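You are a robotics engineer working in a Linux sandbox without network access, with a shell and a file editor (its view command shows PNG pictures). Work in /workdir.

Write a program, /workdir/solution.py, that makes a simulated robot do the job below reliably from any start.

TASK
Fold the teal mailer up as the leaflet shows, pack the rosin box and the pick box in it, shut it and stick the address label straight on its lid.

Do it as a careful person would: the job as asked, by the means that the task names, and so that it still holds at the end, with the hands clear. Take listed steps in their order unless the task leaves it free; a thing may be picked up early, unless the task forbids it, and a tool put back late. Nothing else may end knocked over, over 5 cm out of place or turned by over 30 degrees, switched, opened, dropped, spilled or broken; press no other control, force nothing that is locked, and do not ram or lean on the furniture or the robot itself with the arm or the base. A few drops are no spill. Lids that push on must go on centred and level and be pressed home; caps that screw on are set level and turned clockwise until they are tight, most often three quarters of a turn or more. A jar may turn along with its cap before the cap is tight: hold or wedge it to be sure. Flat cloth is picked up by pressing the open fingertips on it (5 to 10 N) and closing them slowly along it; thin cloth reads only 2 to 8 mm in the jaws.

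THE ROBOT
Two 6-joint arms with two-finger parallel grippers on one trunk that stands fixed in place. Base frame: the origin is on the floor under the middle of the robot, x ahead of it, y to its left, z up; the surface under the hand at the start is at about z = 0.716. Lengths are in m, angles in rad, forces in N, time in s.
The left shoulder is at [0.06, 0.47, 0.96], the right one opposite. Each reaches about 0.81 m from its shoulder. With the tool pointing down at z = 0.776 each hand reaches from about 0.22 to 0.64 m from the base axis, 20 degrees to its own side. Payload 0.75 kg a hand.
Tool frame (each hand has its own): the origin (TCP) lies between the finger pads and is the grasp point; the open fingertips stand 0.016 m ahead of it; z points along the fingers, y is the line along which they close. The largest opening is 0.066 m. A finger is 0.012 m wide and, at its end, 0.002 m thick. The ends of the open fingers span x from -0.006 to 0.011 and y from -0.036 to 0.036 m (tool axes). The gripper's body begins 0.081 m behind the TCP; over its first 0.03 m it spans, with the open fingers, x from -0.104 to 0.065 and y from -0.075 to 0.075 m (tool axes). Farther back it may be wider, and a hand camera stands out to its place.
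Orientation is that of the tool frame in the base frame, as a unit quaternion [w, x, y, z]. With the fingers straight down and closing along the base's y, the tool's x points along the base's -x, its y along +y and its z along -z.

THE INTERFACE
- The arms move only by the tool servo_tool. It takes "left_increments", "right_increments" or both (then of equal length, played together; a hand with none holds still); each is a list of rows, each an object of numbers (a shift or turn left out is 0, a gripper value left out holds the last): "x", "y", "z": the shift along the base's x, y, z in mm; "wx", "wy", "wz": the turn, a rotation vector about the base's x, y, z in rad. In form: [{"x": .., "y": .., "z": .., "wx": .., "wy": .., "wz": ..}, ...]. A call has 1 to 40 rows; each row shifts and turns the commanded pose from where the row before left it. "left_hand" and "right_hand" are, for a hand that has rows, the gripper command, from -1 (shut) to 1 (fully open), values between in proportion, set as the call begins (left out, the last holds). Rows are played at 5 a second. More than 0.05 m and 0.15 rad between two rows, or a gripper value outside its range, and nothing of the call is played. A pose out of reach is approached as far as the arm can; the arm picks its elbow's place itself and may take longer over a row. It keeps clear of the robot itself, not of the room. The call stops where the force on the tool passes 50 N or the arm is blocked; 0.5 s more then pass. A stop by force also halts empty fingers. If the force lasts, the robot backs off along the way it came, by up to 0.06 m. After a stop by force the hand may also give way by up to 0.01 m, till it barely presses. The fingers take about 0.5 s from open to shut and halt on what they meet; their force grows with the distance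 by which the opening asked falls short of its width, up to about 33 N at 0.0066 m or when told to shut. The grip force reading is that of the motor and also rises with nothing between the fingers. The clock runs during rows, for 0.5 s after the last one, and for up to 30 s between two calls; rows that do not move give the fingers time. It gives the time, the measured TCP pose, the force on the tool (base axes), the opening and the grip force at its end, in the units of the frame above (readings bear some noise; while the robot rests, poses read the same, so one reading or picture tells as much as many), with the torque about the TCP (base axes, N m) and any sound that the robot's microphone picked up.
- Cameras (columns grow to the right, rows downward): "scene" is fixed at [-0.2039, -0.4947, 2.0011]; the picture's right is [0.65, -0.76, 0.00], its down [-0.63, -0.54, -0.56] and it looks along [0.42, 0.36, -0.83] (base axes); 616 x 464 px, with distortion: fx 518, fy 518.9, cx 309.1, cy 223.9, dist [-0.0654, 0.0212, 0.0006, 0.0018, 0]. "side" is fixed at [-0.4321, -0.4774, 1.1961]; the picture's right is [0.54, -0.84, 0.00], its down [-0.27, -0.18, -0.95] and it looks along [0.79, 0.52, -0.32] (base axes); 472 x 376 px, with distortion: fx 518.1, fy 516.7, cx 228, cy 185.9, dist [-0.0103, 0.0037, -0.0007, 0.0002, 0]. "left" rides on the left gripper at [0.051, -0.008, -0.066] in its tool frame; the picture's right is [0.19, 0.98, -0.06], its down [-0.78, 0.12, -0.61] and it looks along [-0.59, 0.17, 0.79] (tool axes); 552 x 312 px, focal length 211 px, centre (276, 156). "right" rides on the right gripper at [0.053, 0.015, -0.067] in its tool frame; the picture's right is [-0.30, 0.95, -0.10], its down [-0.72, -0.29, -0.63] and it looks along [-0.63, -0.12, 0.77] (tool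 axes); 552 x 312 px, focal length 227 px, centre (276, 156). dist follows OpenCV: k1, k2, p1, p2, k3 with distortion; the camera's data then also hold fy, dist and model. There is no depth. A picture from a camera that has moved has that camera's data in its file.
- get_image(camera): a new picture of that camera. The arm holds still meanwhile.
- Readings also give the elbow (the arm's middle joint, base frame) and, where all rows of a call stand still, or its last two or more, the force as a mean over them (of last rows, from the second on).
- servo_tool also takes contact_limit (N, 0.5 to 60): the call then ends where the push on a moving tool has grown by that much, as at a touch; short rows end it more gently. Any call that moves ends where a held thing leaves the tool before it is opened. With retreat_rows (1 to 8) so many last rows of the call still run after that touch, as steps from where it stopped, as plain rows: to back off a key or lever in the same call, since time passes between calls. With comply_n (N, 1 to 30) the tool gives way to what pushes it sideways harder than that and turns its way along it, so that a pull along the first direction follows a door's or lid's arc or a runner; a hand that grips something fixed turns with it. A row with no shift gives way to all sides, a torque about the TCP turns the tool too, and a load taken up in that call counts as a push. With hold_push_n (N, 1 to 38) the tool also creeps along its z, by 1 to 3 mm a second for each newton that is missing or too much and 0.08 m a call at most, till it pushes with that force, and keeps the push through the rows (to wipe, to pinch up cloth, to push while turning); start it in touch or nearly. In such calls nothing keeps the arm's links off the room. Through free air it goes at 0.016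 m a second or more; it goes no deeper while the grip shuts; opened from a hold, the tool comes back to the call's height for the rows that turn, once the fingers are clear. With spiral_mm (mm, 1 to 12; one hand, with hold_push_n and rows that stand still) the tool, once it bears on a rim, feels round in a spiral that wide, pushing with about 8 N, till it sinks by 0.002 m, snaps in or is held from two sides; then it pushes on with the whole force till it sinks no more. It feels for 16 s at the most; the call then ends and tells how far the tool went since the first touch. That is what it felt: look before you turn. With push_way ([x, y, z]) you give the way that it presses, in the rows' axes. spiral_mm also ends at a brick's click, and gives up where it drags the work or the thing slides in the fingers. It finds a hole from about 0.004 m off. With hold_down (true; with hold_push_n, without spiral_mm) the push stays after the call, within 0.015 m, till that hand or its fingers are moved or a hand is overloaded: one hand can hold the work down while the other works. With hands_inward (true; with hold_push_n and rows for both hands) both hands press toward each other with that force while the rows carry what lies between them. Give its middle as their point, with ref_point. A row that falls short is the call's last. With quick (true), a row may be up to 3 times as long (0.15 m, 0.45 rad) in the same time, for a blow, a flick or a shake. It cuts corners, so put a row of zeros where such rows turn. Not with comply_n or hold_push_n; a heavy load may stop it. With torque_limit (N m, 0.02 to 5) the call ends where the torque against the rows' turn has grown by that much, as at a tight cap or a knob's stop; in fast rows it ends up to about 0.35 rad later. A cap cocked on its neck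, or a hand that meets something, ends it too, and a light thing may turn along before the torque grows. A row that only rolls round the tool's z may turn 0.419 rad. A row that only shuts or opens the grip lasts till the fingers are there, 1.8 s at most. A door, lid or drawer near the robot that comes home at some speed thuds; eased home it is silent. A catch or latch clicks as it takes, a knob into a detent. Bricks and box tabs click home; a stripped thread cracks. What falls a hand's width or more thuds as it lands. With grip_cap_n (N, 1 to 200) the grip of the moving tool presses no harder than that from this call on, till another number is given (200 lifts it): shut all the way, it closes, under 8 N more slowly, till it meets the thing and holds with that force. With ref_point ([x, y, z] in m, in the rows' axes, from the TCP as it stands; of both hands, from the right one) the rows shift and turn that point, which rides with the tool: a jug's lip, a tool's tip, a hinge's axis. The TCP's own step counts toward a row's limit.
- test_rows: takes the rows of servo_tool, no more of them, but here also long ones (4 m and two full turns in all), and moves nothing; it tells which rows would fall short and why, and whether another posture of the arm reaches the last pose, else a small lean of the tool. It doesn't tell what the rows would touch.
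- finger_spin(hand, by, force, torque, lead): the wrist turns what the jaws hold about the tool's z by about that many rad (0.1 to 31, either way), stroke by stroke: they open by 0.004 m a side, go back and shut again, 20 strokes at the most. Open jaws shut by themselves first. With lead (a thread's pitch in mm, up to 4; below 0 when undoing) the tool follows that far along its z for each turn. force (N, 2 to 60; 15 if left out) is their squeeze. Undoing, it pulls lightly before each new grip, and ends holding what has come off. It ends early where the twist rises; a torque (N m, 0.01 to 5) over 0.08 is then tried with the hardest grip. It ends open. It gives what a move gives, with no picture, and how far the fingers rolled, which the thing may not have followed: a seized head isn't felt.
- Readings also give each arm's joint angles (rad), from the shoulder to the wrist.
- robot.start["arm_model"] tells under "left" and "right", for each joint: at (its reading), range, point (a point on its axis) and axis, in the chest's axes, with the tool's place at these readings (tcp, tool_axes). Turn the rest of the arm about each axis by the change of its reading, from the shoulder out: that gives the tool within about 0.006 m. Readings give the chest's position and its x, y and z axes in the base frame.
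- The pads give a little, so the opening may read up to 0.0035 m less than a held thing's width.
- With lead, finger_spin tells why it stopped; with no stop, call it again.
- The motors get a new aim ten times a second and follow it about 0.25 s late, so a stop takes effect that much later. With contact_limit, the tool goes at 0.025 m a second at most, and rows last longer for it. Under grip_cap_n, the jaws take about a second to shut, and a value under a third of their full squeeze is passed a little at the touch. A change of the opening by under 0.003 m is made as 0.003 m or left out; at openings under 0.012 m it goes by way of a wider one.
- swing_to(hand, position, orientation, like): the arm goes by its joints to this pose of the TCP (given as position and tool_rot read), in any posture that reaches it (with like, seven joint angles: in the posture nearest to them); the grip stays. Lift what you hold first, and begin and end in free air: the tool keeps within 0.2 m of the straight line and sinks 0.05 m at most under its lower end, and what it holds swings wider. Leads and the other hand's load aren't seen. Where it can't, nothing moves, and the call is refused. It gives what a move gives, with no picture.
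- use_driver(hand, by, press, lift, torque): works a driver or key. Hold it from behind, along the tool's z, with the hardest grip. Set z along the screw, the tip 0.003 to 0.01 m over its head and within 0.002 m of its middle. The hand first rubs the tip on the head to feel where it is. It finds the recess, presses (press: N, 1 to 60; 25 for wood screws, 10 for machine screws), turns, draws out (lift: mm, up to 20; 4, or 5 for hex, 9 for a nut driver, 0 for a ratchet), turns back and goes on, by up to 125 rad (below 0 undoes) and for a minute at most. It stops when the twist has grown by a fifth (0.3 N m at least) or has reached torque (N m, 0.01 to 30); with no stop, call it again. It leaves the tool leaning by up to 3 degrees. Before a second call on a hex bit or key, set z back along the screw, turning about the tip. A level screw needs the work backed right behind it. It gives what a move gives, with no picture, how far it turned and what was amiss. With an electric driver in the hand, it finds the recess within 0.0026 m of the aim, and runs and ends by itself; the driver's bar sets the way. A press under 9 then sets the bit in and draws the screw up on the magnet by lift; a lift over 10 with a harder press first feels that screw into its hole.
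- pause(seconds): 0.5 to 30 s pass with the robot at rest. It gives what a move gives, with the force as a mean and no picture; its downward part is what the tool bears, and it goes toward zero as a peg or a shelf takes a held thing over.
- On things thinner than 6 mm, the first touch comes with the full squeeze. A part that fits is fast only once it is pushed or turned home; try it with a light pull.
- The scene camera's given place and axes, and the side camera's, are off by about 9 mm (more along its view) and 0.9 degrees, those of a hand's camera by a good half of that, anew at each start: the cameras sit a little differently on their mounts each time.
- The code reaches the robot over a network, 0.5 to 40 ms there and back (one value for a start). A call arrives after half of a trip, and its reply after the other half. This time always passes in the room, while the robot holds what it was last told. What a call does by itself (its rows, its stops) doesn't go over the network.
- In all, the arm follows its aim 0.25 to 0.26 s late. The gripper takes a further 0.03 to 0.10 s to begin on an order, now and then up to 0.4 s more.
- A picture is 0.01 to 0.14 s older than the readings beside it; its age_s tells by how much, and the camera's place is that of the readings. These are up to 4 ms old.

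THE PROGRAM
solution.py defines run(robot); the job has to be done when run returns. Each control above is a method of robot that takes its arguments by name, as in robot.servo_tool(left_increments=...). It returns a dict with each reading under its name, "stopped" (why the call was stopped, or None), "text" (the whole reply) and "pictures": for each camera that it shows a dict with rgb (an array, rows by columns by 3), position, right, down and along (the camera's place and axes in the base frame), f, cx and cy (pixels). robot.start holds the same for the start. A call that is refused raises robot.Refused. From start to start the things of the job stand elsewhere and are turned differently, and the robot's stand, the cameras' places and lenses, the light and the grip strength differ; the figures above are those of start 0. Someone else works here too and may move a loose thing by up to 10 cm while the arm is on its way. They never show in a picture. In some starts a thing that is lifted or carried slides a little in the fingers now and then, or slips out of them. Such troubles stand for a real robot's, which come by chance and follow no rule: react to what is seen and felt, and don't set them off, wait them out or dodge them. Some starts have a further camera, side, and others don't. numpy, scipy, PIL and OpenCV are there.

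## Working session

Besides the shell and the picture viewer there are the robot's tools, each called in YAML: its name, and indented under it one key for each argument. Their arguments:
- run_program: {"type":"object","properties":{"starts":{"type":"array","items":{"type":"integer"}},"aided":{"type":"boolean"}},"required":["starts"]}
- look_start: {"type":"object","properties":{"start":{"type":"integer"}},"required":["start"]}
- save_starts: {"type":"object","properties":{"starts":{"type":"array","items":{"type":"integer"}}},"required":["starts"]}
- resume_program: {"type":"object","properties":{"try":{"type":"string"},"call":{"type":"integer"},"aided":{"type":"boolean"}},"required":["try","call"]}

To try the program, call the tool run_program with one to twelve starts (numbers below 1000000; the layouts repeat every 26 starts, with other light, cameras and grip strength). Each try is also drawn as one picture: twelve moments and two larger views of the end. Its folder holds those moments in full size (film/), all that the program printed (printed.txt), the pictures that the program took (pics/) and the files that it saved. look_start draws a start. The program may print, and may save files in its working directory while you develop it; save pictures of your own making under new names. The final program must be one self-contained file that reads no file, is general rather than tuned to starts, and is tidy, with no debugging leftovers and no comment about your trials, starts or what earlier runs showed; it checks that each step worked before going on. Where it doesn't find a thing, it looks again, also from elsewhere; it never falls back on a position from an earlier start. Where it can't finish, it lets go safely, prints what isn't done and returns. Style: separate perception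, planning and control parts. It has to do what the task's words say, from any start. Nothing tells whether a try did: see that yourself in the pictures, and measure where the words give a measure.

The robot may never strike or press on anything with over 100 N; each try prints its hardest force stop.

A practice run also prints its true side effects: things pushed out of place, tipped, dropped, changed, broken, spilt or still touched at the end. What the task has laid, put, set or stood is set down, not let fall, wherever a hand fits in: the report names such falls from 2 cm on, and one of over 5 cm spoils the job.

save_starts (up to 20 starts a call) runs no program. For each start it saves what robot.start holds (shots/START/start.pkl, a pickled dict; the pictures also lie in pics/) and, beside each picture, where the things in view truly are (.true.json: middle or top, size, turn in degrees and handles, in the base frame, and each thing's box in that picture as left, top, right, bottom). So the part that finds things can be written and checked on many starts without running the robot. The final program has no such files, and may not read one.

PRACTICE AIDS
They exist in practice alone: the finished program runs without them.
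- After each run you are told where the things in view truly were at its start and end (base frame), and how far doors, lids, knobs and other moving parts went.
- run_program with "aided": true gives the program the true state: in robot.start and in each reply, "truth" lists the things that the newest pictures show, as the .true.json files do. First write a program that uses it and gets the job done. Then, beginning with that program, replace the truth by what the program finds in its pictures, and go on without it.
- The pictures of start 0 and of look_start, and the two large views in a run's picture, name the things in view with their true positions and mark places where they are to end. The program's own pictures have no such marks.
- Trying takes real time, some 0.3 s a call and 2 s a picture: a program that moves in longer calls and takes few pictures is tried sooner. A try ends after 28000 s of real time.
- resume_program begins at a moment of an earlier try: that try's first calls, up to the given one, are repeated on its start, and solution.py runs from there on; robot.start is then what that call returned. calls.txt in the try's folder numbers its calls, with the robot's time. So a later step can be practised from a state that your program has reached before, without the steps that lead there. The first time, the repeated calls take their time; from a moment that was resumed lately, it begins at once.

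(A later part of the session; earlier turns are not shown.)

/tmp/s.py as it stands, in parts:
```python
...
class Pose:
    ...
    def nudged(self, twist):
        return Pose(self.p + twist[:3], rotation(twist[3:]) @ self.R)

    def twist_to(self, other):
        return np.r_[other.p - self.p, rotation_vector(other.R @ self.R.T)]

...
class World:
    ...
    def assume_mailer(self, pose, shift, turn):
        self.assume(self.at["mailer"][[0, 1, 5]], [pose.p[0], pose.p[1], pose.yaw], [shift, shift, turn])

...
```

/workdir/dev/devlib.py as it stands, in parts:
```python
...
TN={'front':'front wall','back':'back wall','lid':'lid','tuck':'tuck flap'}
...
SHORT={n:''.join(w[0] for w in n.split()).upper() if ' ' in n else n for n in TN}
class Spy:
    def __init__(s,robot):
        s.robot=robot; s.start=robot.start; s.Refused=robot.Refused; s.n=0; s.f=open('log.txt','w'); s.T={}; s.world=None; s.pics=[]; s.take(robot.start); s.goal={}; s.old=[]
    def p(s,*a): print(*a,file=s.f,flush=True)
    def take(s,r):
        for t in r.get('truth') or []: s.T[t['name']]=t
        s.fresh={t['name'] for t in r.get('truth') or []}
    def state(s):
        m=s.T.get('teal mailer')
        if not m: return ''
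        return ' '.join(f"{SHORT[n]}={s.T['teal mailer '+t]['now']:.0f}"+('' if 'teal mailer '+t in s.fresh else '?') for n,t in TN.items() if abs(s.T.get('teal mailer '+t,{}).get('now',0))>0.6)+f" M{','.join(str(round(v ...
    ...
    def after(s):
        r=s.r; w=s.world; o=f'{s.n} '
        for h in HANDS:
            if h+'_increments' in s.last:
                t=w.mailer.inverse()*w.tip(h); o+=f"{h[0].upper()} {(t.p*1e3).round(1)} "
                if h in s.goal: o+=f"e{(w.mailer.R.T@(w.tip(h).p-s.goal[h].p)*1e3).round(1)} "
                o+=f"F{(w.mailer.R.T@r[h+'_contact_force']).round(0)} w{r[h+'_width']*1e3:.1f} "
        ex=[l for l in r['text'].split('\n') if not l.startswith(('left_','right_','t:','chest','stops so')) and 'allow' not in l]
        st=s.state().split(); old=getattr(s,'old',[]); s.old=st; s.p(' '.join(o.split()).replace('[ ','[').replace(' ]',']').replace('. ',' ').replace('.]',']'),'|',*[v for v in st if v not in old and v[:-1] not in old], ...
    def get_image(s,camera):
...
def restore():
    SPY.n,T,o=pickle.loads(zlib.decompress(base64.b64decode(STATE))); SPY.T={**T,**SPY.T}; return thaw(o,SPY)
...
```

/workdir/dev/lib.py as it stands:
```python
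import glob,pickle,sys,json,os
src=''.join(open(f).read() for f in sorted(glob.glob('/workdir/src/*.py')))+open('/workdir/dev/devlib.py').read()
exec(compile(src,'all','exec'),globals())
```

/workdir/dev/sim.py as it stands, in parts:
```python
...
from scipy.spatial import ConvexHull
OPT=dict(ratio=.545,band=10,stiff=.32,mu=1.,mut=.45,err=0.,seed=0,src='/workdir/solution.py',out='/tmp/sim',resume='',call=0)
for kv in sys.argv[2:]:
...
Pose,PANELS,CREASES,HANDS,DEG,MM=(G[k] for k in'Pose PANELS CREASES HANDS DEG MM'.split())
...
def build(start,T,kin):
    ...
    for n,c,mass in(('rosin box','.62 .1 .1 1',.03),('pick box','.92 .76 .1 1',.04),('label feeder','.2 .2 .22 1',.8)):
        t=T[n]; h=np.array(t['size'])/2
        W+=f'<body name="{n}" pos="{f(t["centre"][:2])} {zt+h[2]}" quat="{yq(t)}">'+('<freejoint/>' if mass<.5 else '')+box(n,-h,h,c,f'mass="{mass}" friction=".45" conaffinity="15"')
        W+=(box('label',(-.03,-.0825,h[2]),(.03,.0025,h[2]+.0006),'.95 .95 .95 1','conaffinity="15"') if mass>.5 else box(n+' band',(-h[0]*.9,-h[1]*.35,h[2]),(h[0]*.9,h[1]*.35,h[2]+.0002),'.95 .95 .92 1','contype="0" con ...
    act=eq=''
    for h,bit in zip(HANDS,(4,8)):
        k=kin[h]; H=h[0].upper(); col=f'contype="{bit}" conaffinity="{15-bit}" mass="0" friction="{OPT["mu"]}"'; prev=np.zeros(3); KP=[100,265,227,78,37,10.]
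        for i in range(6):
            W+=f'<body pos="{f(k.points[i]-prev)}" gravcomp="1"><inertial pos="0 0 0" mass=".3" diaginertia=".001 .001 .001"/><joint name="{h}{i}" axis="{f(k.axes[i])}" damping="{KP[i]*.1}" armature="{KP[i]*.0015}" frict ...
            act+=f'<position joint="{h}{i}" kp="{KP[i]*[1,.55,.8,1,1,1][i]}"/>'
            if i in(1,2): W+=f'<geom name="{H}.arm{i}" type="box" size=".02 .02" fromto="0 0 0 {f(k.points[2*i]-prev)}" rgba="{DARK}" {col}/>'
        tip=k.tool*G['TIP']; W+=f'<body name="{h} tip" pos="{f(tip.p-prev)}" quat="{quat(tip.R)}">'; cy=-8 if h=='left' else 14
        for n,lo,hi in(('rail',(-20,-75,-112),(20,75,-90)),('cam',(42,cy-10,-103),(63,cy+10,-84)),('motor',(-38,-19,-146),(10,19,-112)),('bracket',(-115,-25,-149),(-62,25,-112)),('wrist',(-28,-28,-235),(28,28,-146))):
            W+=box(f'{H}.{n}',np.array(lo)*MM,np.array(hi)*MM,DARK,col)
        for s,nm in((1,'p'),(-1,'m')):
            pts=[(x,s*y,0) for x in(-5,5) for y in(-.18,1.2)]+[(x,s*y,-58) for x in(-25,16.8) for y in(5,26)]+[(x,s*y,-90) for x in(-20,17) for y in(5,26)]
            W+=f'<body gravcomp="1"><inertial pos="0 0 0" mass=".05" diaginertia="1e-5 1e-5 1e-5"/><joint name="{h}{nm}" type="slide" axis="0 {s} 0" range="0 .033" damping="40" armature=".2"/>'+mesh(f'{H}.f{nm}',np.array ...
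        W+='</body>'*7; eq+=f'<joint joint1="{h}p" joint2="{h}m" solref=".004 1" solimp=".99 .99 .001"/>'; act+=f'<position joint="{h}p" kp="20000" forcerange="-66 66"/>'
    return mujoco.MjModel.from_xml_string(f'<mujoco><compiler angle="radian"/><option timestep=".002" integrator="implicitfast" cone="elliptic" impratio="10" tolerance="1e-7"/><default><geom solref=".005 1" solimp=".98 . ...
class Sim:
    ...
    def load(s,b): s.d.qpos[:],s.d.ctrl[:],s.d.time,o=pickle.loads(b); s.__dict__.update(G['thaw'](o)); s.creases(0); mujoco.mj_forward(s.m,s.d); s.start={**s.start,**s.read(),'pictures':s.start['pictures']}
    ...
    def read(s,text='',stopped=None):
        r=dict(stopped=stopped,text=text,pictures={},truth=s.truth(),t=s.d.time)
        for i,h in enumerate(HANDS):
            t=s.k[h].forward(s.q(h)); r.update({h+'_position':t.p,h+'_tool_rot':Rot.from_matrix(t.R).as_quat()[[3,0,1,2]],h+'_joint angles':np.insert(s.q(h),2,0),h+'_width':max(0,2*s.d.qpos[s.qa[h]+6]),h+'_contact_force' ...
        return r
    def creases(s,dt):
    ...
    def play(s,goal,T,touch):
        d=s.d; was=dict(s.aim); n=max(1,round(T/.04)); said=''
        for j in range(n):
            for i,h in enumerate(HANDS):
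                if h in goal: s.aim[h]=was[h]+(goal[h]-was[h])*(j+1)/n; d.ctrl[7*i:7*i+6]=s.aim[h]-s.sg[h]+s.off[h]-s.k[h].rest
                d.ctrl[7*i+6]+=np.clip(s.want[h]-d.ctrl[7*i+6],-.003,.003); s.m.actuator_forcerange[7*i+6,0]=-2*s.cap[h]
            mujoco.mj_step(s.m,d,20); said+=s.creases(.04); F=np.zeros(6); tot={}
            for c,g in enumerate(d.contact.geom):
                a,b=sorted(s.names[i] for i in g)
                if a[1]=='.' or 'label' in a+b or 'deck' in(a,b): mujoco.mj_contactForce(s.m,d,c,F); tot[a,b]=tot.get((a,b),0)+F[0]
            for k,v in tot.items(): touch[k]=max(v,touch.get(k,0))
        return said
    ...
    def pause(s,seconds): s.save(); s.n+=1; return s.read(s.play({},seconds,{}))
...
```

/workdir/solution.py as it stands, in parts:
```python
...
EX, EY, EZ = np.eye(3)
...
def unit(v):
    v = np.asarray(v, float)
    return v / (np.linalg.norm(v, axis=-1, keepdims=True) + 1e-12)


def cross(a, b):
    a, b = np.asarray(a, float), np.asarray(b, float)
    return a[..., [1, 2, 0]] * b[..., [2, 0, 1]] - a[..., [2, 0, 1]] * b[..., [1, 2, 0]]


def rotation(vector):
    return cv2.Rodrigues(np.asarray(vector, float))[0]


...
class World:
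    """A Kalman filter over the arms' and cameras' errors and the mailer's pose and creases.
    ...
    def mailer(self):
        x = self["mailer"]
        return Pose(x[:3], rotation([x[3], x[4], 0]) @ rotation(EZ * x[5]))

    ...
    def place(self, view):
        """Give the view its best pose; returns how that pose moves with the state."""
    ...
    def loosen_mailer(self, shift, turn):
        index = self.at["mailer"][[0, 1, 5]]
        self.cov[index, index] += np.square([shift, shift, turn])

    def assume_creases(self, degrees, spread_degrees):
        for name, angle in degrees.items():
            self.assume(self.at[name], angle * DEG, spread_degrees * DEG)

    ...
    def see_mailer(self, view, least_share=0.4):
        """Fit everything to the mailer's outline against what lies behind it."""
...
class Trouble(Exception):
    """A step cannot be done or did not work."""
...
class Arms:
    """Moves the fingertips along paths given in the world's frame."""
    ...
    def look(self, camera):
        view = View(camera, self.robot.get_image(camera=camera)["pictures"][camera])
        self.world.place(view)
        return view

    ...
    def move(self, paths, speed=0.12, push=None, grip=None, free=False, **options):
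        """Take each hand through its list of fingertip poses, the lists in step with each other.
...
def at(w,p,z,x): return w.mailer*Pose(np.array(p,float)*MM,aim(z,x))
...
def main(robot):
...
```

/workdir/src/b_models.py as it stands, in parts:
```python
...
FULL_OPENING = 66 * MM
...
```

```bash
cd /workdir && python3 - <<'E'
s=open('dev/sim.py').read()
s=s.replace("*1e-3*[1,.55,.8,1,1,1][i]}","*1e-3*[1,.4,.5,1,1,1][i]}").replace('kp="{KP[i]*[1,.55,.8,1,1,1][i]}"','kp="{KP[i]}"')
s=s.replace("d.ctrl[7*i:7*i+6]=s.aim[h]-s.sg[h]+s.off[h]-s.k[h].rest","u=s.aim[h]-s.sg[h]+s.off[h]-s.k[h].rest; pl=np.array([0,.0114,.004,0,0,0]); d.ctrl[7*i:7*i+6]=np.clip(d.ctrl[7*i:7*i+6],u-pl,u+pl)")
s=s.replace('impratio="10"','impratio="30"')
open('dev/sim.py','w').write(s)
s=open('dev/devlib.py').read()
s=s.replace("""o+=f"{h[0].upper()} {(t.p*1e3).round(1)} \"""","""o+=f"{h[0].upper()} {iv(t.p*1e3)} \"""")
s=s.replace("""                if h in s.goal: o+=f"e{(w.mailer.R.T@(w.tip(h).p-s.goal[h].p)*1e3).round(1)} "
                o+=f"F{(w.mailer.R.T@r[h+'_contact_force']).round(0)} w{r[h+'_width']*1e3:.1f} \"""","""                e=w.mailer.R.T@(w.tip(h).p-s.goal[h].p)*1e3 if h in s.goal else np.zeros(3); F=w.mailer.R.T@r[h+'_contact_force']
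                o+=(f"e{iv(e)} " if np.linalg.norm(e)>2 else '')+(f"F{iv(F)} " if np.linalg.norm(F)>9 else '')+(f"w{r[h+'_width']*1e3:.1f} " if abs(r[h+'_width']-s.wid.get(h,9))>4e-4 else ''); s.wid[h]=r[h+'_width']""")
s=s.replace("s.goal={}; s.old=[]","s.goal={}; s.old=[]; s.wid={}").replace("class Spy:","iv=lambda v:','.join(str(int(round(x))) for x in v)\nclass Spy:").replace("*[e[:100] for e in ex]","*[e[:130] for e in ex if len(e)>2]")
open('dev/devlib.py','w').write(s)
E
cat > src/e_planning.py <<'E'
# ======================================================================================
# Planning
# ======================================================================================

SIDE = {"left": -1, "right": 1}
OTHER = {"left": "right", "right": "left"}


class Place:
    """A fingertip pose in the mailer's frame, written for the right hand (mm, degrees).

    The left hand takes the mirror image. Upright, the fingers close along y, with the camera
    outward; twist turns the camera toward the front; then the hand leans outward by out and
    toward the front by fore. The point lies aside of the fingers' middle along their closing
    line: +33 is the far finger's tip when fully open.
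    """

    def __init__(self, x, y, z, out=0.0, fore=0.0, twist=0.0, aside=0.0):
        self.values = dict(x=x, y=y, z=z, out=out, fore=fore, twist=twist, aside=aside)

    def but(self, **changes):
        return Place(**{**self.values, **changes})

    def moved(self, **changes):
        return self.but(**{key: self.values[key] + change for key, change in changes.items()})

    def pose(self, hand):
        x, y, z, out, fore, twist, aside = self.values.values()
        turn = rotation(EX * fore * DEG) @ rotation(EY * out * DEG) @ rotation(-EZ * twist * DEG)
        mirror = np.array([SIDE[hand], 1, 1])
        camera, fingers = mirror * turn[:, 0], -mirror * turn[:, 2]
        return Pose(mirror * ([x, y, z] - aside * turn[:, 1]) * MM, np.c_[camera, cross(fingers, camera), fingers])


def polar(radius, degrees):
    return radius * np.array([np.cos(degrees * DEG), np.sin(degrees * DEG)])


E
cat > src/f_job.py <<'E'
# ======================================================================================
# The job
# ======================================================================================

class Job:
    def __init__(self, robot):
        self.world = World(robot.start)
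        self.arms = Arms(robot, self.world)

    # ---- moving about the mailer -------------------------------------------------------

    def poses(self, hand, places):
        return [self.world.mailer * place.pose(hand) for place in places]

    def go(self, hand, *places, opening=None, press=0.0, **options):
        return self.arms.move({hand: self.poses(hand, places)}, push={hand: -np.multiply.outer(press, EZ)},
                              grip=None if opening is None else {hand: opening * MM}, **options)

    def settle(self, hand, *places, within=1.5, opening=None):
        self.arms.reach({hand: self.poses(hand, places)}, within * MM,
                        grip=None if opening is None else {hand: opening * MM})

    def hold(self, hand, place, force=14):
        self.go(hand, place.moved(x=40, z=90), place.moved(z=10), opening=0, free=True, speed=0.2)
        self.go(hand, place, place, press=[0, force], speed=0.04)

    def unhold(self, hand, place):
        self.go(hand, place, place.moved(z=12), speed=0.06)
        self.go(hand, place.moved(x=40, z=100), Place(230, -40, 150, out=20, fore=10), speed=0.2, free=True)

    def survey(self, hand, **expected):
        pass

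    # ---- folding -----------------------------------------------------------------------

    def pinch_up(self, hand, pivot, lean, way, degrees):
        """Press one finger down at the pivot, close the other on the flap's edge and lean the hand over."""
        def leaning(angle, opening):
            return pivot.but(**{lean: way * angle}, aside=np.sign(pivot.values["aside"]) * opening / 2)

        start = leaning(-2.3, 66)
        self.go(hand, start.moved(z=100), start.moved(z=30), opening=66, free=True, speed=0.2)
        self.survey(hand)
        self.settle(hand, start.moved(z=6))
        self.go(hand, start, start, press=[0, 18], speed=0.03)
        opening = self.arms.grip(hand, 0, grip_cap_n=4) / MM
        if not 54 < opening < 65.5:
            raise Trouble("the finger missed the flap's edge")
        self.go(hand, *[leaning(angle, opening) for angle in np.linspace(3, degrees, 6)], press=18)
        return leaning(degrees, opening)

    def let_go(self, hand, place):
        self.go(hand, place, place.moved(z=3))
        self.go(hand, place.moved(z=3), place.moved(z=3), opening=66, grip_cap_n=200)
        tip = self.world.tip(hand)
        self.arms.move({hand: tip * Pose([0, 0, -30 * MM])})

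    def fold_front_wall(self, hand):
        holder = OTHER[hand]
        self.let_go(hand, self.pinch_up(hand, Place(50, -53.3, 1.5, aside=33), "fore", -1, 38))
        hook = Place(50, -120, 60, out=15, fore=10, aside=-33)
        self.go(hand, hook, free=True)
        self.survey(hand)
        held = Place(55, 32, 1.5, out=35, twist=90)
        self.hold(holder, held)
        path = []
        for angle in np.linspace(self.world.creases["front"] / DEG, 172, 16):
            reach, height = polar(61, angle) - polar(13, max(angle, 75)) - polar(1.5, angle + 90)
            path.append(hook.but(y=-54 - reach, z=max(height, 1.5)))
        self.go(hand, path[0].moved(y=-6, z=20), path[0].moved(y=-5), free=True)
        self.go(hand, *path, path[-1], press=[0] * 16 + [4], speed=0.1)
        self.arms.robot.pause(seconds=3)
        self.go(hand, *path[:7:-1], hook.but(y=-70, z=55), hook.but(x=100, y=-80, z=100), speed=0.15)
        self.unhold(holder, held)

    def fold_back_wall(self, hand):
        pusher = OTHER[hand]
        pinch = self.pinch_up(hand, Place(108, 50.8, 1.5, aside=-33), "fore", 1, 30)
        under = Place(72, 108, 9, out=58, twist=0)
        self.go(pusher, under.moved(x=110, z=90), under.moved(x=85, z=8), under, opening=0, speed=0.15)
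        self.let_go(hand, pinch)
        held = Place(62, -18, 1.5, out=50, fore=20, twist=-45)
        self.hold(hand, held)

        def pushing(angle):
            reach, height = polar(52, angle) - polar(3, angle + 90)
            return under.but(y=54 + reach, z=height)

        self.go(pusher, *map(pushing, np.linspace(20, 120, 9)))
        self.go(hand, held, held.moved(z=8), held.moved(x=100, z=15), Place(230, -40, 100, out=30, fore=10))
        self.go(pusher, *map(pushing, np.linspace(130, 171, 5)), pushing(171), press=[0] * 5 + [4])
        self.arms.robot.pause(seconds=3)
        self.go(pusher, *map(pushing, np.linspace(160, 70, 7)), pushing(70).moved(x=100))
        self.go(pusher, Place(230, -40, 150, out=20, fore=10), speed=0.2, free=True)

    def fold_ears(self, hand):
        holder = OTHER[hand]
        self.survey(hand)
        held = Place(45, 0, 1.5, out=30, fore=10, twist=-60)
        self.hold(holder, held)
        for end in (1, -1):
            def sweeping(angle, radius=36):
                across, inward = polar(radius, angle)
                return Place(90 + across, end * (54 - inward), 30, out=60, aside=-end * 20)

            self.go(hand, sweeping(-25, 90).moved(z=50), sweeping(-25, 70), opening=40, free=True, speed=0.2)
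            self.go(hand, sweeping(-25, 45), *map(sweeping, np.linspace(10, 148, 8)))
            pinch = Place(58, end * 51, 30, out=60)
            self.go(hand, pinch, pinch, pinch, opening=0, grip_cap_n=8)
            self.arms.robot.pause(seconds=2)
            self.go(hand, sweeping(148), *map(sweeping, np.linspace(148, 85, 4)), sweeping(85).moved(x=70),
                    opening=40, grip_cap_n=200)
        return held

    def roll_side(self, hand):
        self.let_go(hand, self.pinch_up(hand, Place(159, 0, 1.5, twist=-90, aside=33), "out", -1, 26))
        hook = Place(226, 0, 3, out=8, twist=-90, aside=-33)
        self.go(hand, hook.moved(z=45), free=True)
        self.survey(hand)
        self.go(hand, hook, free=True)
        curl = ((216, 4), (211, 22), (200, 45), (180, 73), (150, 92), (115, 104), (80, 104), (55, 92))
        self.go(hand, *[hook.but(x=x, z=z) for x, z in curl])
        self.go(hand, hook.but(x=85, z=110), hook.but(x=140, z=125), hook.but(x=230, z=125))
        roll = Place(175, 0, 92, out=20, fore=10, twist=-90, aside=29)
        self.go(hand, roll, roll.but(x=140), roll.but(x=110, z=100), roll.but(x=80, z=103), roll.but(x=55, z=90),
                roll.but(x=42, z=68, out=10), opening=58)
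        for opening, z in ((48, 48), (36, 33), (22, 24)):
            self.go(hand, roll.but(x=95.5 - opening, z=z, out=0, aside=opening / 2), opening=opening)
        self.go(hand, roll.but(x=89.7, z=20, out=0, aside=0), opening=0)
        self.go(hand, roll.but(x=89.7, z=20, out=0, aside=0), opening=30)
        self.go(hand, roll.but(x=89.7, z=100, out=0, aside=0), Place(230, -40, 150, out=20, fore=10))
E
cat > dev/common.py <<'E'
def aim(z,x):
    z=unit(z); x=unit(np.asarray(x,float)-z*(np.asarray(x,float)@z)); return np.c_[x,cross(z,x),z]
def lean(deg,toward): return np.sin(deg*DEG)*unit(np.r_[toward[:2],0])-np.cos(deg*DEG)*EZ
def sync(w,spread=1): w.assume_creases({n:SPY.T['teal mailer '+t]['now'] for n,t in TN.items() if 'teal mailer '+t in SPY.T},spread)
def now(n): return SPY.T['teal mailer '+TN[n]]['now']
def true_survey(self,hand,**kw):
    w=self.world; sync(w,1.5)
    if 'OPT' in globals():
        m=SPY.T['teal mailer']; w.state[w.at['mailer']]=np.r_[m['centre'][:2],SPY.robot.zt+.0015,0,0,m['yaw']*DEG]
        for h in HANDS: w.state[w.at[h,'backlash']]=0
    else: w.loosen_mailer(4*MM,.025); w.see_mailer(self.arms.look(hand))
def begin(robot):
    Job.survey=true_survey; j=Job(robot)
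    if 'STATE' in globals():
        o=restore()
        if isinstance(o,Arms): j.arms,j.world=o,o.world
        else: j=o
    else:
        j.survey('left'); j.arms.move({h:j.poses(h,[Place(230,-40,150,out=20,fore=10)]) for h in HANDS},free=True)
    SPY.job=j; return j
E
cat > dev/s.sh <<'E'
#!/bin/bash
# s.sh "python statements using j" outname [sim options] : run in my stand-in
cd /workdir; export OMP_NUM_THREADS=1 OPENBLAS_NUM_THREADS=1; C="$1"; O=/tmp/$2; shift 2
(cat src/*.py dev/devlib.py dev/common.py; echo "def main(robot):"; echo "    j=begin(robot); $C") > $O.py
python3 dev/sim.py ${ST:-13} src=$O.py out=$O at=.37,0,-90 feeder=.4,-.45,-90 "$@" ; cut -c1-${CUT:-200} $O/log.txt | tail -${TAIL:-200}
E
cat > dev/b.sh <<'E'
#!/bin/bash
# b.sh "python statements using j" [run dir, call] : build solution.py for the robot
cd /workdir; (cat src/*.py dev/devlib.py dev/common.py; echo "def main(robot):"; echo "    j=begin(robot); $1") > solution.py
if [ -n "$3" ]; then python3 -c "
import pickle;c=pickle.load(open('$2/ck.pkl','rb'))
assert $3 in c,sorted(c)
print('\nSTATE=%r'%c[$3])" >> solution.py; elif [ -n "$2" ]; then echo "STATE='$(tail -1 $2)'" >> solution.py; fi; python3 -m py_compile solution.py
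E
chmod +x dev/*.sh; dev/s.sh "j.fold_front_wall('right'); j.fold_back_wall('right')" a
```

```text
sim 50s real 4s calls 23 END  M389,3,727/-89
1 L -230,-40,151 w66.0 R 231,-40,148 e1,0,-2 F-7,7,-2 w66.0 | M370,0,727/-90
2 R 50,-86,31 |
3 R 51,-87,6 |
4 R 50,-86,0 F-4,1,21 | {R:floor23}
5 R 50,-85,0 F-3,1,21 w62.9 | {R:floor21 R:front5 R:table3}
6 R 50,-78,21 F13,-12,23 w61.0 | front=41 {R:floor25 R:front10}
7 R 48,-77,32 e-2,1,8 F-10,8,-3 w30.4 | M382,2,727/-90 {R:floor12 R:front9}
8 R 51,-79,23 w66.0 | front=1 M389,3,728/-89 {R:front36}
9 R 51,-60,46 F14,-14,4 | {R:front1}
10 R 50,-87,68 e0,0,2 F-8,5,-3 |
11 L -54,32,10 F-5,-5,6 w0.0 |
12 L -55,32,2 F-1,0,19 | M389,3,727/-89 {L:floor15}
13 R 49,-84,8 F7,-5,6 | {L:floor15 R:front1}
14 R 53,23,8 e3,-3,-6 | {L:floor15 R:floor4 R:front4}
15 pause ['']
16 R 100,-48,106 F-8,5,-3 | {L:floor16 R:floor4}
17 L -54,32,15 F5,6,-6 | {L:floor16}
18 L -230,-40,148 F6,7,-3 |
19 R 109,83,28 e1,0,-2 |
20 R 109,83,4 e1,-1,-2 |
21 R 108,84,5 F11,-13,4 |
22 R 108,84,0 F-4,5,22 | {R:RO12 R:table28}
23 R 108,84,0 F-4,5,22 | {R:RO13 R:table10}
Traceback (most recent call last):
  File "/tmp/a.py", line 1014, in run
    try: main(SPY)
         ~~~~^^^^^
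  File "/tmp/a.py", line 1041, in main
    j=begin(robot); j.fold_front_wall('right'); j.fold_back_wall('right')
                                                ~~~~~~~~~~~~~~~~^^^^^^^^^
  File "/tmp/a.py", line 869, in fold_back_wall
    pinch = self.pinch_up(hand, Place(108, 50.8, 1.5, aside=-33), "fore", 1, 30)
  File "/tmp/a.py", line 839, in pinch_up
    raise Trouble("the finger missed the flap's edge")
Trouble: the finger missed the flap's edge
```

```bash
cd /workdir && cat > dev/ed.py <<'E'
def ed(f,*pairs):
    f='/workdir/'+f; s=open(f).read()
    for a,b in zip(pairs[::2],pairs[1::2]):
        if isinstance(a,tuple):
            assert s.count(a[0])==1,(s.count(a[0]),a[0]); i=s.index(a[0]); k=s.index(a[1],i+1) if a[1] else len(s); s=s[:i]+b+s[k:]
        else: assert s.count(a)==1,(s.count(a),a); s=s.replace(a,b)
    open(f,'w').write(s)
J,P,C,PL,M='src/f_job.py','src/c_perception.py','src/d_control.py','src/e_planning.py','src/b_models.py'
import sys; exec(sys.stdin.read())
E
python3 dev/ed.py <<'E'
ed(J,("    def let_go","    def fold_front"),'''    def let_go(self, hand, place):
        self.arms.grip(hand, FULL_OPENING, grip_cap_n=200)
        self.go(hand, place, place.moved(z=30))

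''')
E
dev/s.sh "j.fold_front_wall('right'); j.fold_back_wall('right')" a | tail -n +7
```

```text
6 R 50,-78,21 F13,-12,23 w61.0 | front=41 {R:floor25 R:front10}
7 R 50,-81,22 e0,-3,1 F2,-3,21 w64.6 | M375,1,728/-90 {R:front41}
8 R 48,-78,55 e-2,0,4 F-12,10,-4 w66.0 | {R:front20}
9 R 50,-87,68 e0,0,2 F-8,5,-3 |
10 L -54,32,10 F-5,-5,6 w0.0 |
11 L -55,32,2 F-1,0,19 | M375,1,727/-90 {L:floor15}
12 R 49,-84,8 F7,-4,6 | {L:floor15 R:front1}
13 R 54,22,8 e4,-3,-6 | {L:floor16 R:floor4 R:front3}
14 pause ['']
15 R 100,-48,106 F-8,4,-4 | {L:floor16 R:floor4}
16 L -54,32,15 F5,6,-6 | {L:floor16}
17 L -230,-41,148 F6,7,-3 |
18 R 109,84,29 |
19 R 109,83,5 e1,-1,-2 |
20 R 108,84,6 F10,-11,4 |
21 R 108,84,0 F-3,4,22 | {R:RO11 R:table45}
22 R 108,84,0 F-3,4,22 | {R:RO13 R:table11}
Traceback (most recent call last):
  File "/tmp/a.py", line 1012, in run
    try: main(SPY)
         ~~~~^^^^^
  File "/tmp/a.py", line 1039, in main
    j=begin(robot); j.fold_front_wall('right'); j.fold_back_wall('right')
                                                ~~~~~~~~~~~~~~~~^^^^^^^^^
  File "/tmp/a.py", line 867, in fold_back_wall
    pinch = self.pinch_up(hand, Place(108, 50.8, 1.5, aside=-33), "fore", 1, 30)
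  File "/tmp/a.py", line 839, in pinch_up
    raise Trouble("the finger missed the flap's edge")
Trouble: the finger missed the flap's edge
```

```bash
cd /workdir && python3 dev/ed.py <<'E'
ed(J,("    def let_go","    def fold_front"),'''    def let_go(self, hand, place):
        tip = self.world.tip(hand)
        self.arms.move({hand: [tip * Pose([0, 0, -8 * MM]), tip * Pose([0, 0, -35 * MM])]},
                       grip={hand: self.world.opening[hand] + 2 * MM}, grip_cap_n=200)

''',"self.go(hand, hook, free=True)\n        self.survey","self.go(hand, hook, opening=66, free=True)\n        self.survey","hook.moved(z=45), free","hook.moved(z=45), opening=66, free")
E
dev/s.sh "j.fold_front_wall('right'); j.fold_back_wall('right')" a | tail -n +8 | head -32
```

```text
7 R 49,-67,37 e-1,-11,-11 F8,-7,4 w63.0 | front=16 M382,1,727/-90 FORCE STOP {R:front42}
8 R 46,-88,77 e-4,0,11 F-8,5,-3 w66.0 |
9 L -54,32,10 F-5,-5,6 w0.0 |
10 L -55,32,2 F-1,0,19 | {L:floor17}
11 R 49,-81,9 F7,-4,6 | {L:floor17}
12 R 49,24,17 e-1,-2,3 F1,-2,13 | LFE=-91 RFE=-91 {L:floor20 R:front16}
13 pause ['']
14 R 100,-48,106 F-8,4,-4 | front=89 lid=-1 LFE=-47 RFE=-47 {L:floor20 R:front16}
15 L -54,32,15 F5,6,-6 | {L:floor19}
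16 L -230,-40,148 F6,7,-3 |
17 R 109,83,28 e1,0,-2 |
18 R 109,83,5 F7,-9,4 |
19 R 108,84,5 F8,-9,3 |
20 R 108,84,0 F-4,5,22 | {R:RO12 R:table40}
21 R 108,84,0 F-4,5,22 | {R:RO13 R:table10}
Traceback (most recent call last):
  File "/tmp/a.py", line 1013, in run
    try: main(SPY)
         ~~~~^^^^^
  File "/tmp/a.py", line 1040, in main
    j=begin(robot); j.fold_front_wall('right'); j.fold_back_wall('right')
                                                ~~~~~~~~~~~~~~~~^^^^^^^^^
  File "/tmp/a.py", line 868, in fold_back_wall
    pinch = self.pinch_up(hand, Place(108, 50.8, 1.5, aside=-33), "fore", 1, 30)
  File "/tmp/a.py", line 839, in pinch_up
    raise Trouble("the finger missed the flap's edge")
Trouble: the finger missed the flap's edge
```

```bash
cd /workdir && cat > dev/v.sh <<'E'
#!/bin/bash
cd /workdir; O=/tmp/$1; K=$2; shift 2; python3 dev/sim.py ${ST:-13} src=$O.py out=$O show=$K "$@"
E
chmod +x dev/v.sh; dev/v.sh a 6,7.0,7.1,7 eyes="[(1,0,.15)]" zoom=3 aim=0,-80,-40
```

```text
(no output)
```

View /workdir/v/a.png

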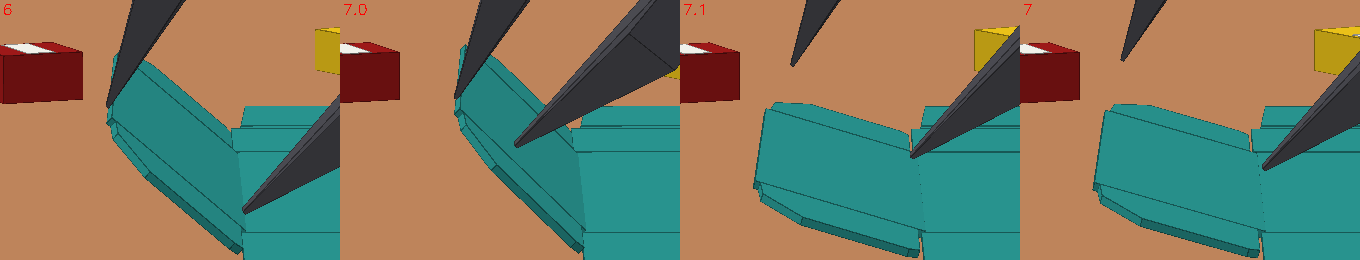

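```bash
cd /workdir && python3 dev/ed.py <<'E'
ed('dev/sim.py',"s.m.actuator_forcerange[7*i+6,0]=-2*s.cap[h]","s.m.actuator_forcerange[7*i+6,0]=-2*s.cap[h]; d.ctrl[7*i+6]=max(d.ctrl[7*i+6],d.qpos[s.qa[h]+6]-(.0035 if s.cap[h]>8 else .0012))")
ed(J,"self.world.opening[hand] + 2 * MM}, grip_cap_n=200)","self.world.opening[hand] + 3 * MM})","    # ---- folding ---",'''    def drag(self, goal):
        grip = Place(70, 10, 1.5, out=30, twist=45)
        self.arms.move({hand: self.poses(hand, [grip.moved(x=30, z=80), grip.moved(z=10)]) for hand in HANDS},
                       grip=dict.fromkeys(HANDS, 0), free=True, speed=0.2)
        start = self.world.mailer
        stations = [start] + [start.nudged(start.twist_to(goal) * share) for share in np.linspace(0, 1, 7)]
        self.arms.move({hand: [station * grip.pose(hand) for station in stations] for hand in HANDS}, speed=0.06,
                       push=dict.fromkeys(HANDS, -np.outer([0] + [10] * 7, EZ)))
        self.world.assume_mailer(goal, 6 * MM, 0.04)
        self.arms.move({hand: self.poses(hand, [grip, grip.moved(z=15), Place(160, 0, 130, out=20, twist=45)]) for hand in HANDS})

    # ---- folding ---''')
E
dev/s.sh "j.drag(Pose([.375,0,j.world.mailer.p[2]],rotation(-EZ*np.pi/2))); j.survey('right'); j.fold_front_wall('right')" a at=.331,.014,-101 | head -22
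dev/b.sh "j.drag(Pose([.375,0.02,j.world.mailer.p[2]],rotation(-EZ*np.pi/2))); j.survey('right'); j.survey('left'); j.fold_front_wall('right'); snap('scene','right')" runs/007_start13/ck_cal.txt
```

```text
sim 21s real 2s calls 11 END front=1 M341,9,727/-101
1 L -230,-40,151 w66.0 R 231,-40,147 e1,0,-3 F-10,2,-3 w66.0 | M331,14,727/-101
2 L -69,11,11 F-4,-6,7 w0.0 R 69,11,14 e-1,1,3 F5,-2,8 w0.0 |
3 L -69,16,4 e-3,-26,2 F-5,-7,8 R 70,16,3 e-2,-53,2 F6,-3,8 | front=1 M337,12,727/-101 FORCE STOP {L:floor34 R:floor32}
4 L -159,-1,137 e1,-1,7 F6,7,-3 R 159,1,139 e-1,1,9 F-6,7,-3 | M341,9,727/-101 {L:floor9 R:floor5}
5 R 49,-87,37 e-1,-1,6 w66.0 |
6 R 48,-86,7 e-2,0,1 F10,-2,5 |
7 R 48,-86,7 e-2,0,1 F10,-2,5 | LIMIT out of reach right deck
8 R 48,-86,7 e-2,1,1 F10,-2,4 |
9 R 48,-86,7 e-2,1,1 F9,-2,4 |
10 R 48,-86,7 e-2,1,7 F9,-2,4 | LIMIT out of reach right deck
11 R 48,-86,7 e-2,1,7 F9,-2,4 w3.5 |
Traceback (most recent call last):
  File "/tmp/a.py", line 1024, in run
    try: main(SPY)
         ~~~~^^^^^
  File "/tmp/a.py", line 1051, in main
    j=begin(robot); j.drag(Pose([.375,0,j.world.mailer.p[2]],rotation(-EZ*np.pi/2))); j.survey('right'); j.fold_front_wall('right')
                                                                                                         ~~~~~~~~~~~~~~~~~^^^^^^^^^
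  File "/tmp/a.py", line 861, in fold_front_wall
    self.let_go(hand, self.pinch_up(hand, Place(50, -53.3, 1.5, aside=33), "fore", -1, 38))
                      ~~~~~~~~~~~~~^^^^^^^^^^^^^^^^^^^^^^^^^^^^^^^^^^^^^^^^^^^^^^^^^^^^^^^
```

```bash
cd /workdir && python3 dev/ed.py <<'E'
ed(J,("    def drag(","    # ---- folding ---"),'''    def drag(self, goal):
        grip = Place(80, 10, 1.5, out=12, fore=5, twist=90)
        self.arms.move({hand: self.poses(hand, [grip.moved(x=30, z=80), grip.moved(z=10)]) for hand in HANDS},
                       grip=dict.fromkeys(HANDS, 0), free=True, speed=0.2)
        start = self.world.mailer
        stations = [start] + [start.nudged(start.twist_to(goal) * share) for share in (0, 0.02, 0.25, 0.5, 0.75, 1)]
        paths = {hand: [station * grip.pose(hand) for station in stations] for hand in HANDS}
        self.arms.move(paths, speed=0.06, push={hand: [0 * EZ] + [3 * unit(b.p - a.p) - 7 * EZ for a, b in zip(path, path[1:])]
                                                for hand, path in paths.items()})
        self.world.assume_mailer(goal, 6 * MM, 0.04)
        self.arms.move({hand: self.poses(hand, [grip, grip.moved(z=15), Place(160, 0, 130, out=20, twist=45)]) for hand in HANDS},
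                       grip=dict.fromkeys(HANDS, 0))
        self.arms.move({hand: self.poses(hand, [Place(160, 0, 130, out=20, twist=45)]) for hand in HANDS},
                       grip=dict.fromkeys(HANDS, 0.066))

''')
E
dev/s.sh "j.drag(Pose([.375,0,j.world.mailer.p[2]],rotation(-EZ*np.pi/2))); j.survey('right'); j.fold_front_wall('right')" a at=.331,.014,-101 | head -19
dev/b.sh "j.drag(Pose([.375,0.04,j.world.mailer.p[2]],rotation(-EZ*np.pi/2))); j.survey('right'); j.survey('left'); j.fold_front_wall('left'); snap('scene','right')" runs/007_start13/ck_cal.txt
```

```text
sim 22s real 3s calls 9 END  M371,2,727/-94
1 L -230,-40,151 w66.0 R 231,-40,147 e1,0,-3 F-10,2,-3 w66.0 | M331,14,727/-101
2 L -79,10,11 F-6,-6,5 w0.0 R 79,10,14 e-1,0,2 F8,-2,5 w0.0 |
3 L -77,41,2 e-2,1,0 F-8,-11,13 R 83,67,2 e1,-4,0 F9,-10,14 | M371,2,727/-94 {L:floor15 R:floor20}
4 L -160,0,129 F6,7,-3 R 160,0,131 F-6,7,-3 | {L:floor9 R:floor10}
5 L -160,0,129 F6,7,-3 w66.0 R 160,0,131 w66.0 |
6 R 50,-87,29 |
7 R 51,-87,5 |
8 R 50,-87,0 F-2,0,22 | {R:floor14 R:front2 R:table7}
9 R 50,-87,0 F-2,0,22 | {R:floor14 R:front4 R:table8}
Traceback (most recent call last):
  File "/tmp/a.py", line 1028, in run
    try: main(SPY)
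         ~~~~^^^^^
  File "/tmp/a.py", line 1055, in main
    j=begin(robot); j.drag(Pose([.375,0,j.world.mailer.p[2]],rotation(-EZ*np.pi/2))); j.survey('right'); j.fold_front_wall('right')
                                                                                                         ~~~~~~~~~~~~~~~~~^^^^^^^^^
  File "/tmp/a.py", line 865, in fold_front_wall
    self.let_go(hand, self.pinch_up(hand, Place(50, -53.3, 1.5, aside=33), "fore", -1, 38))
```

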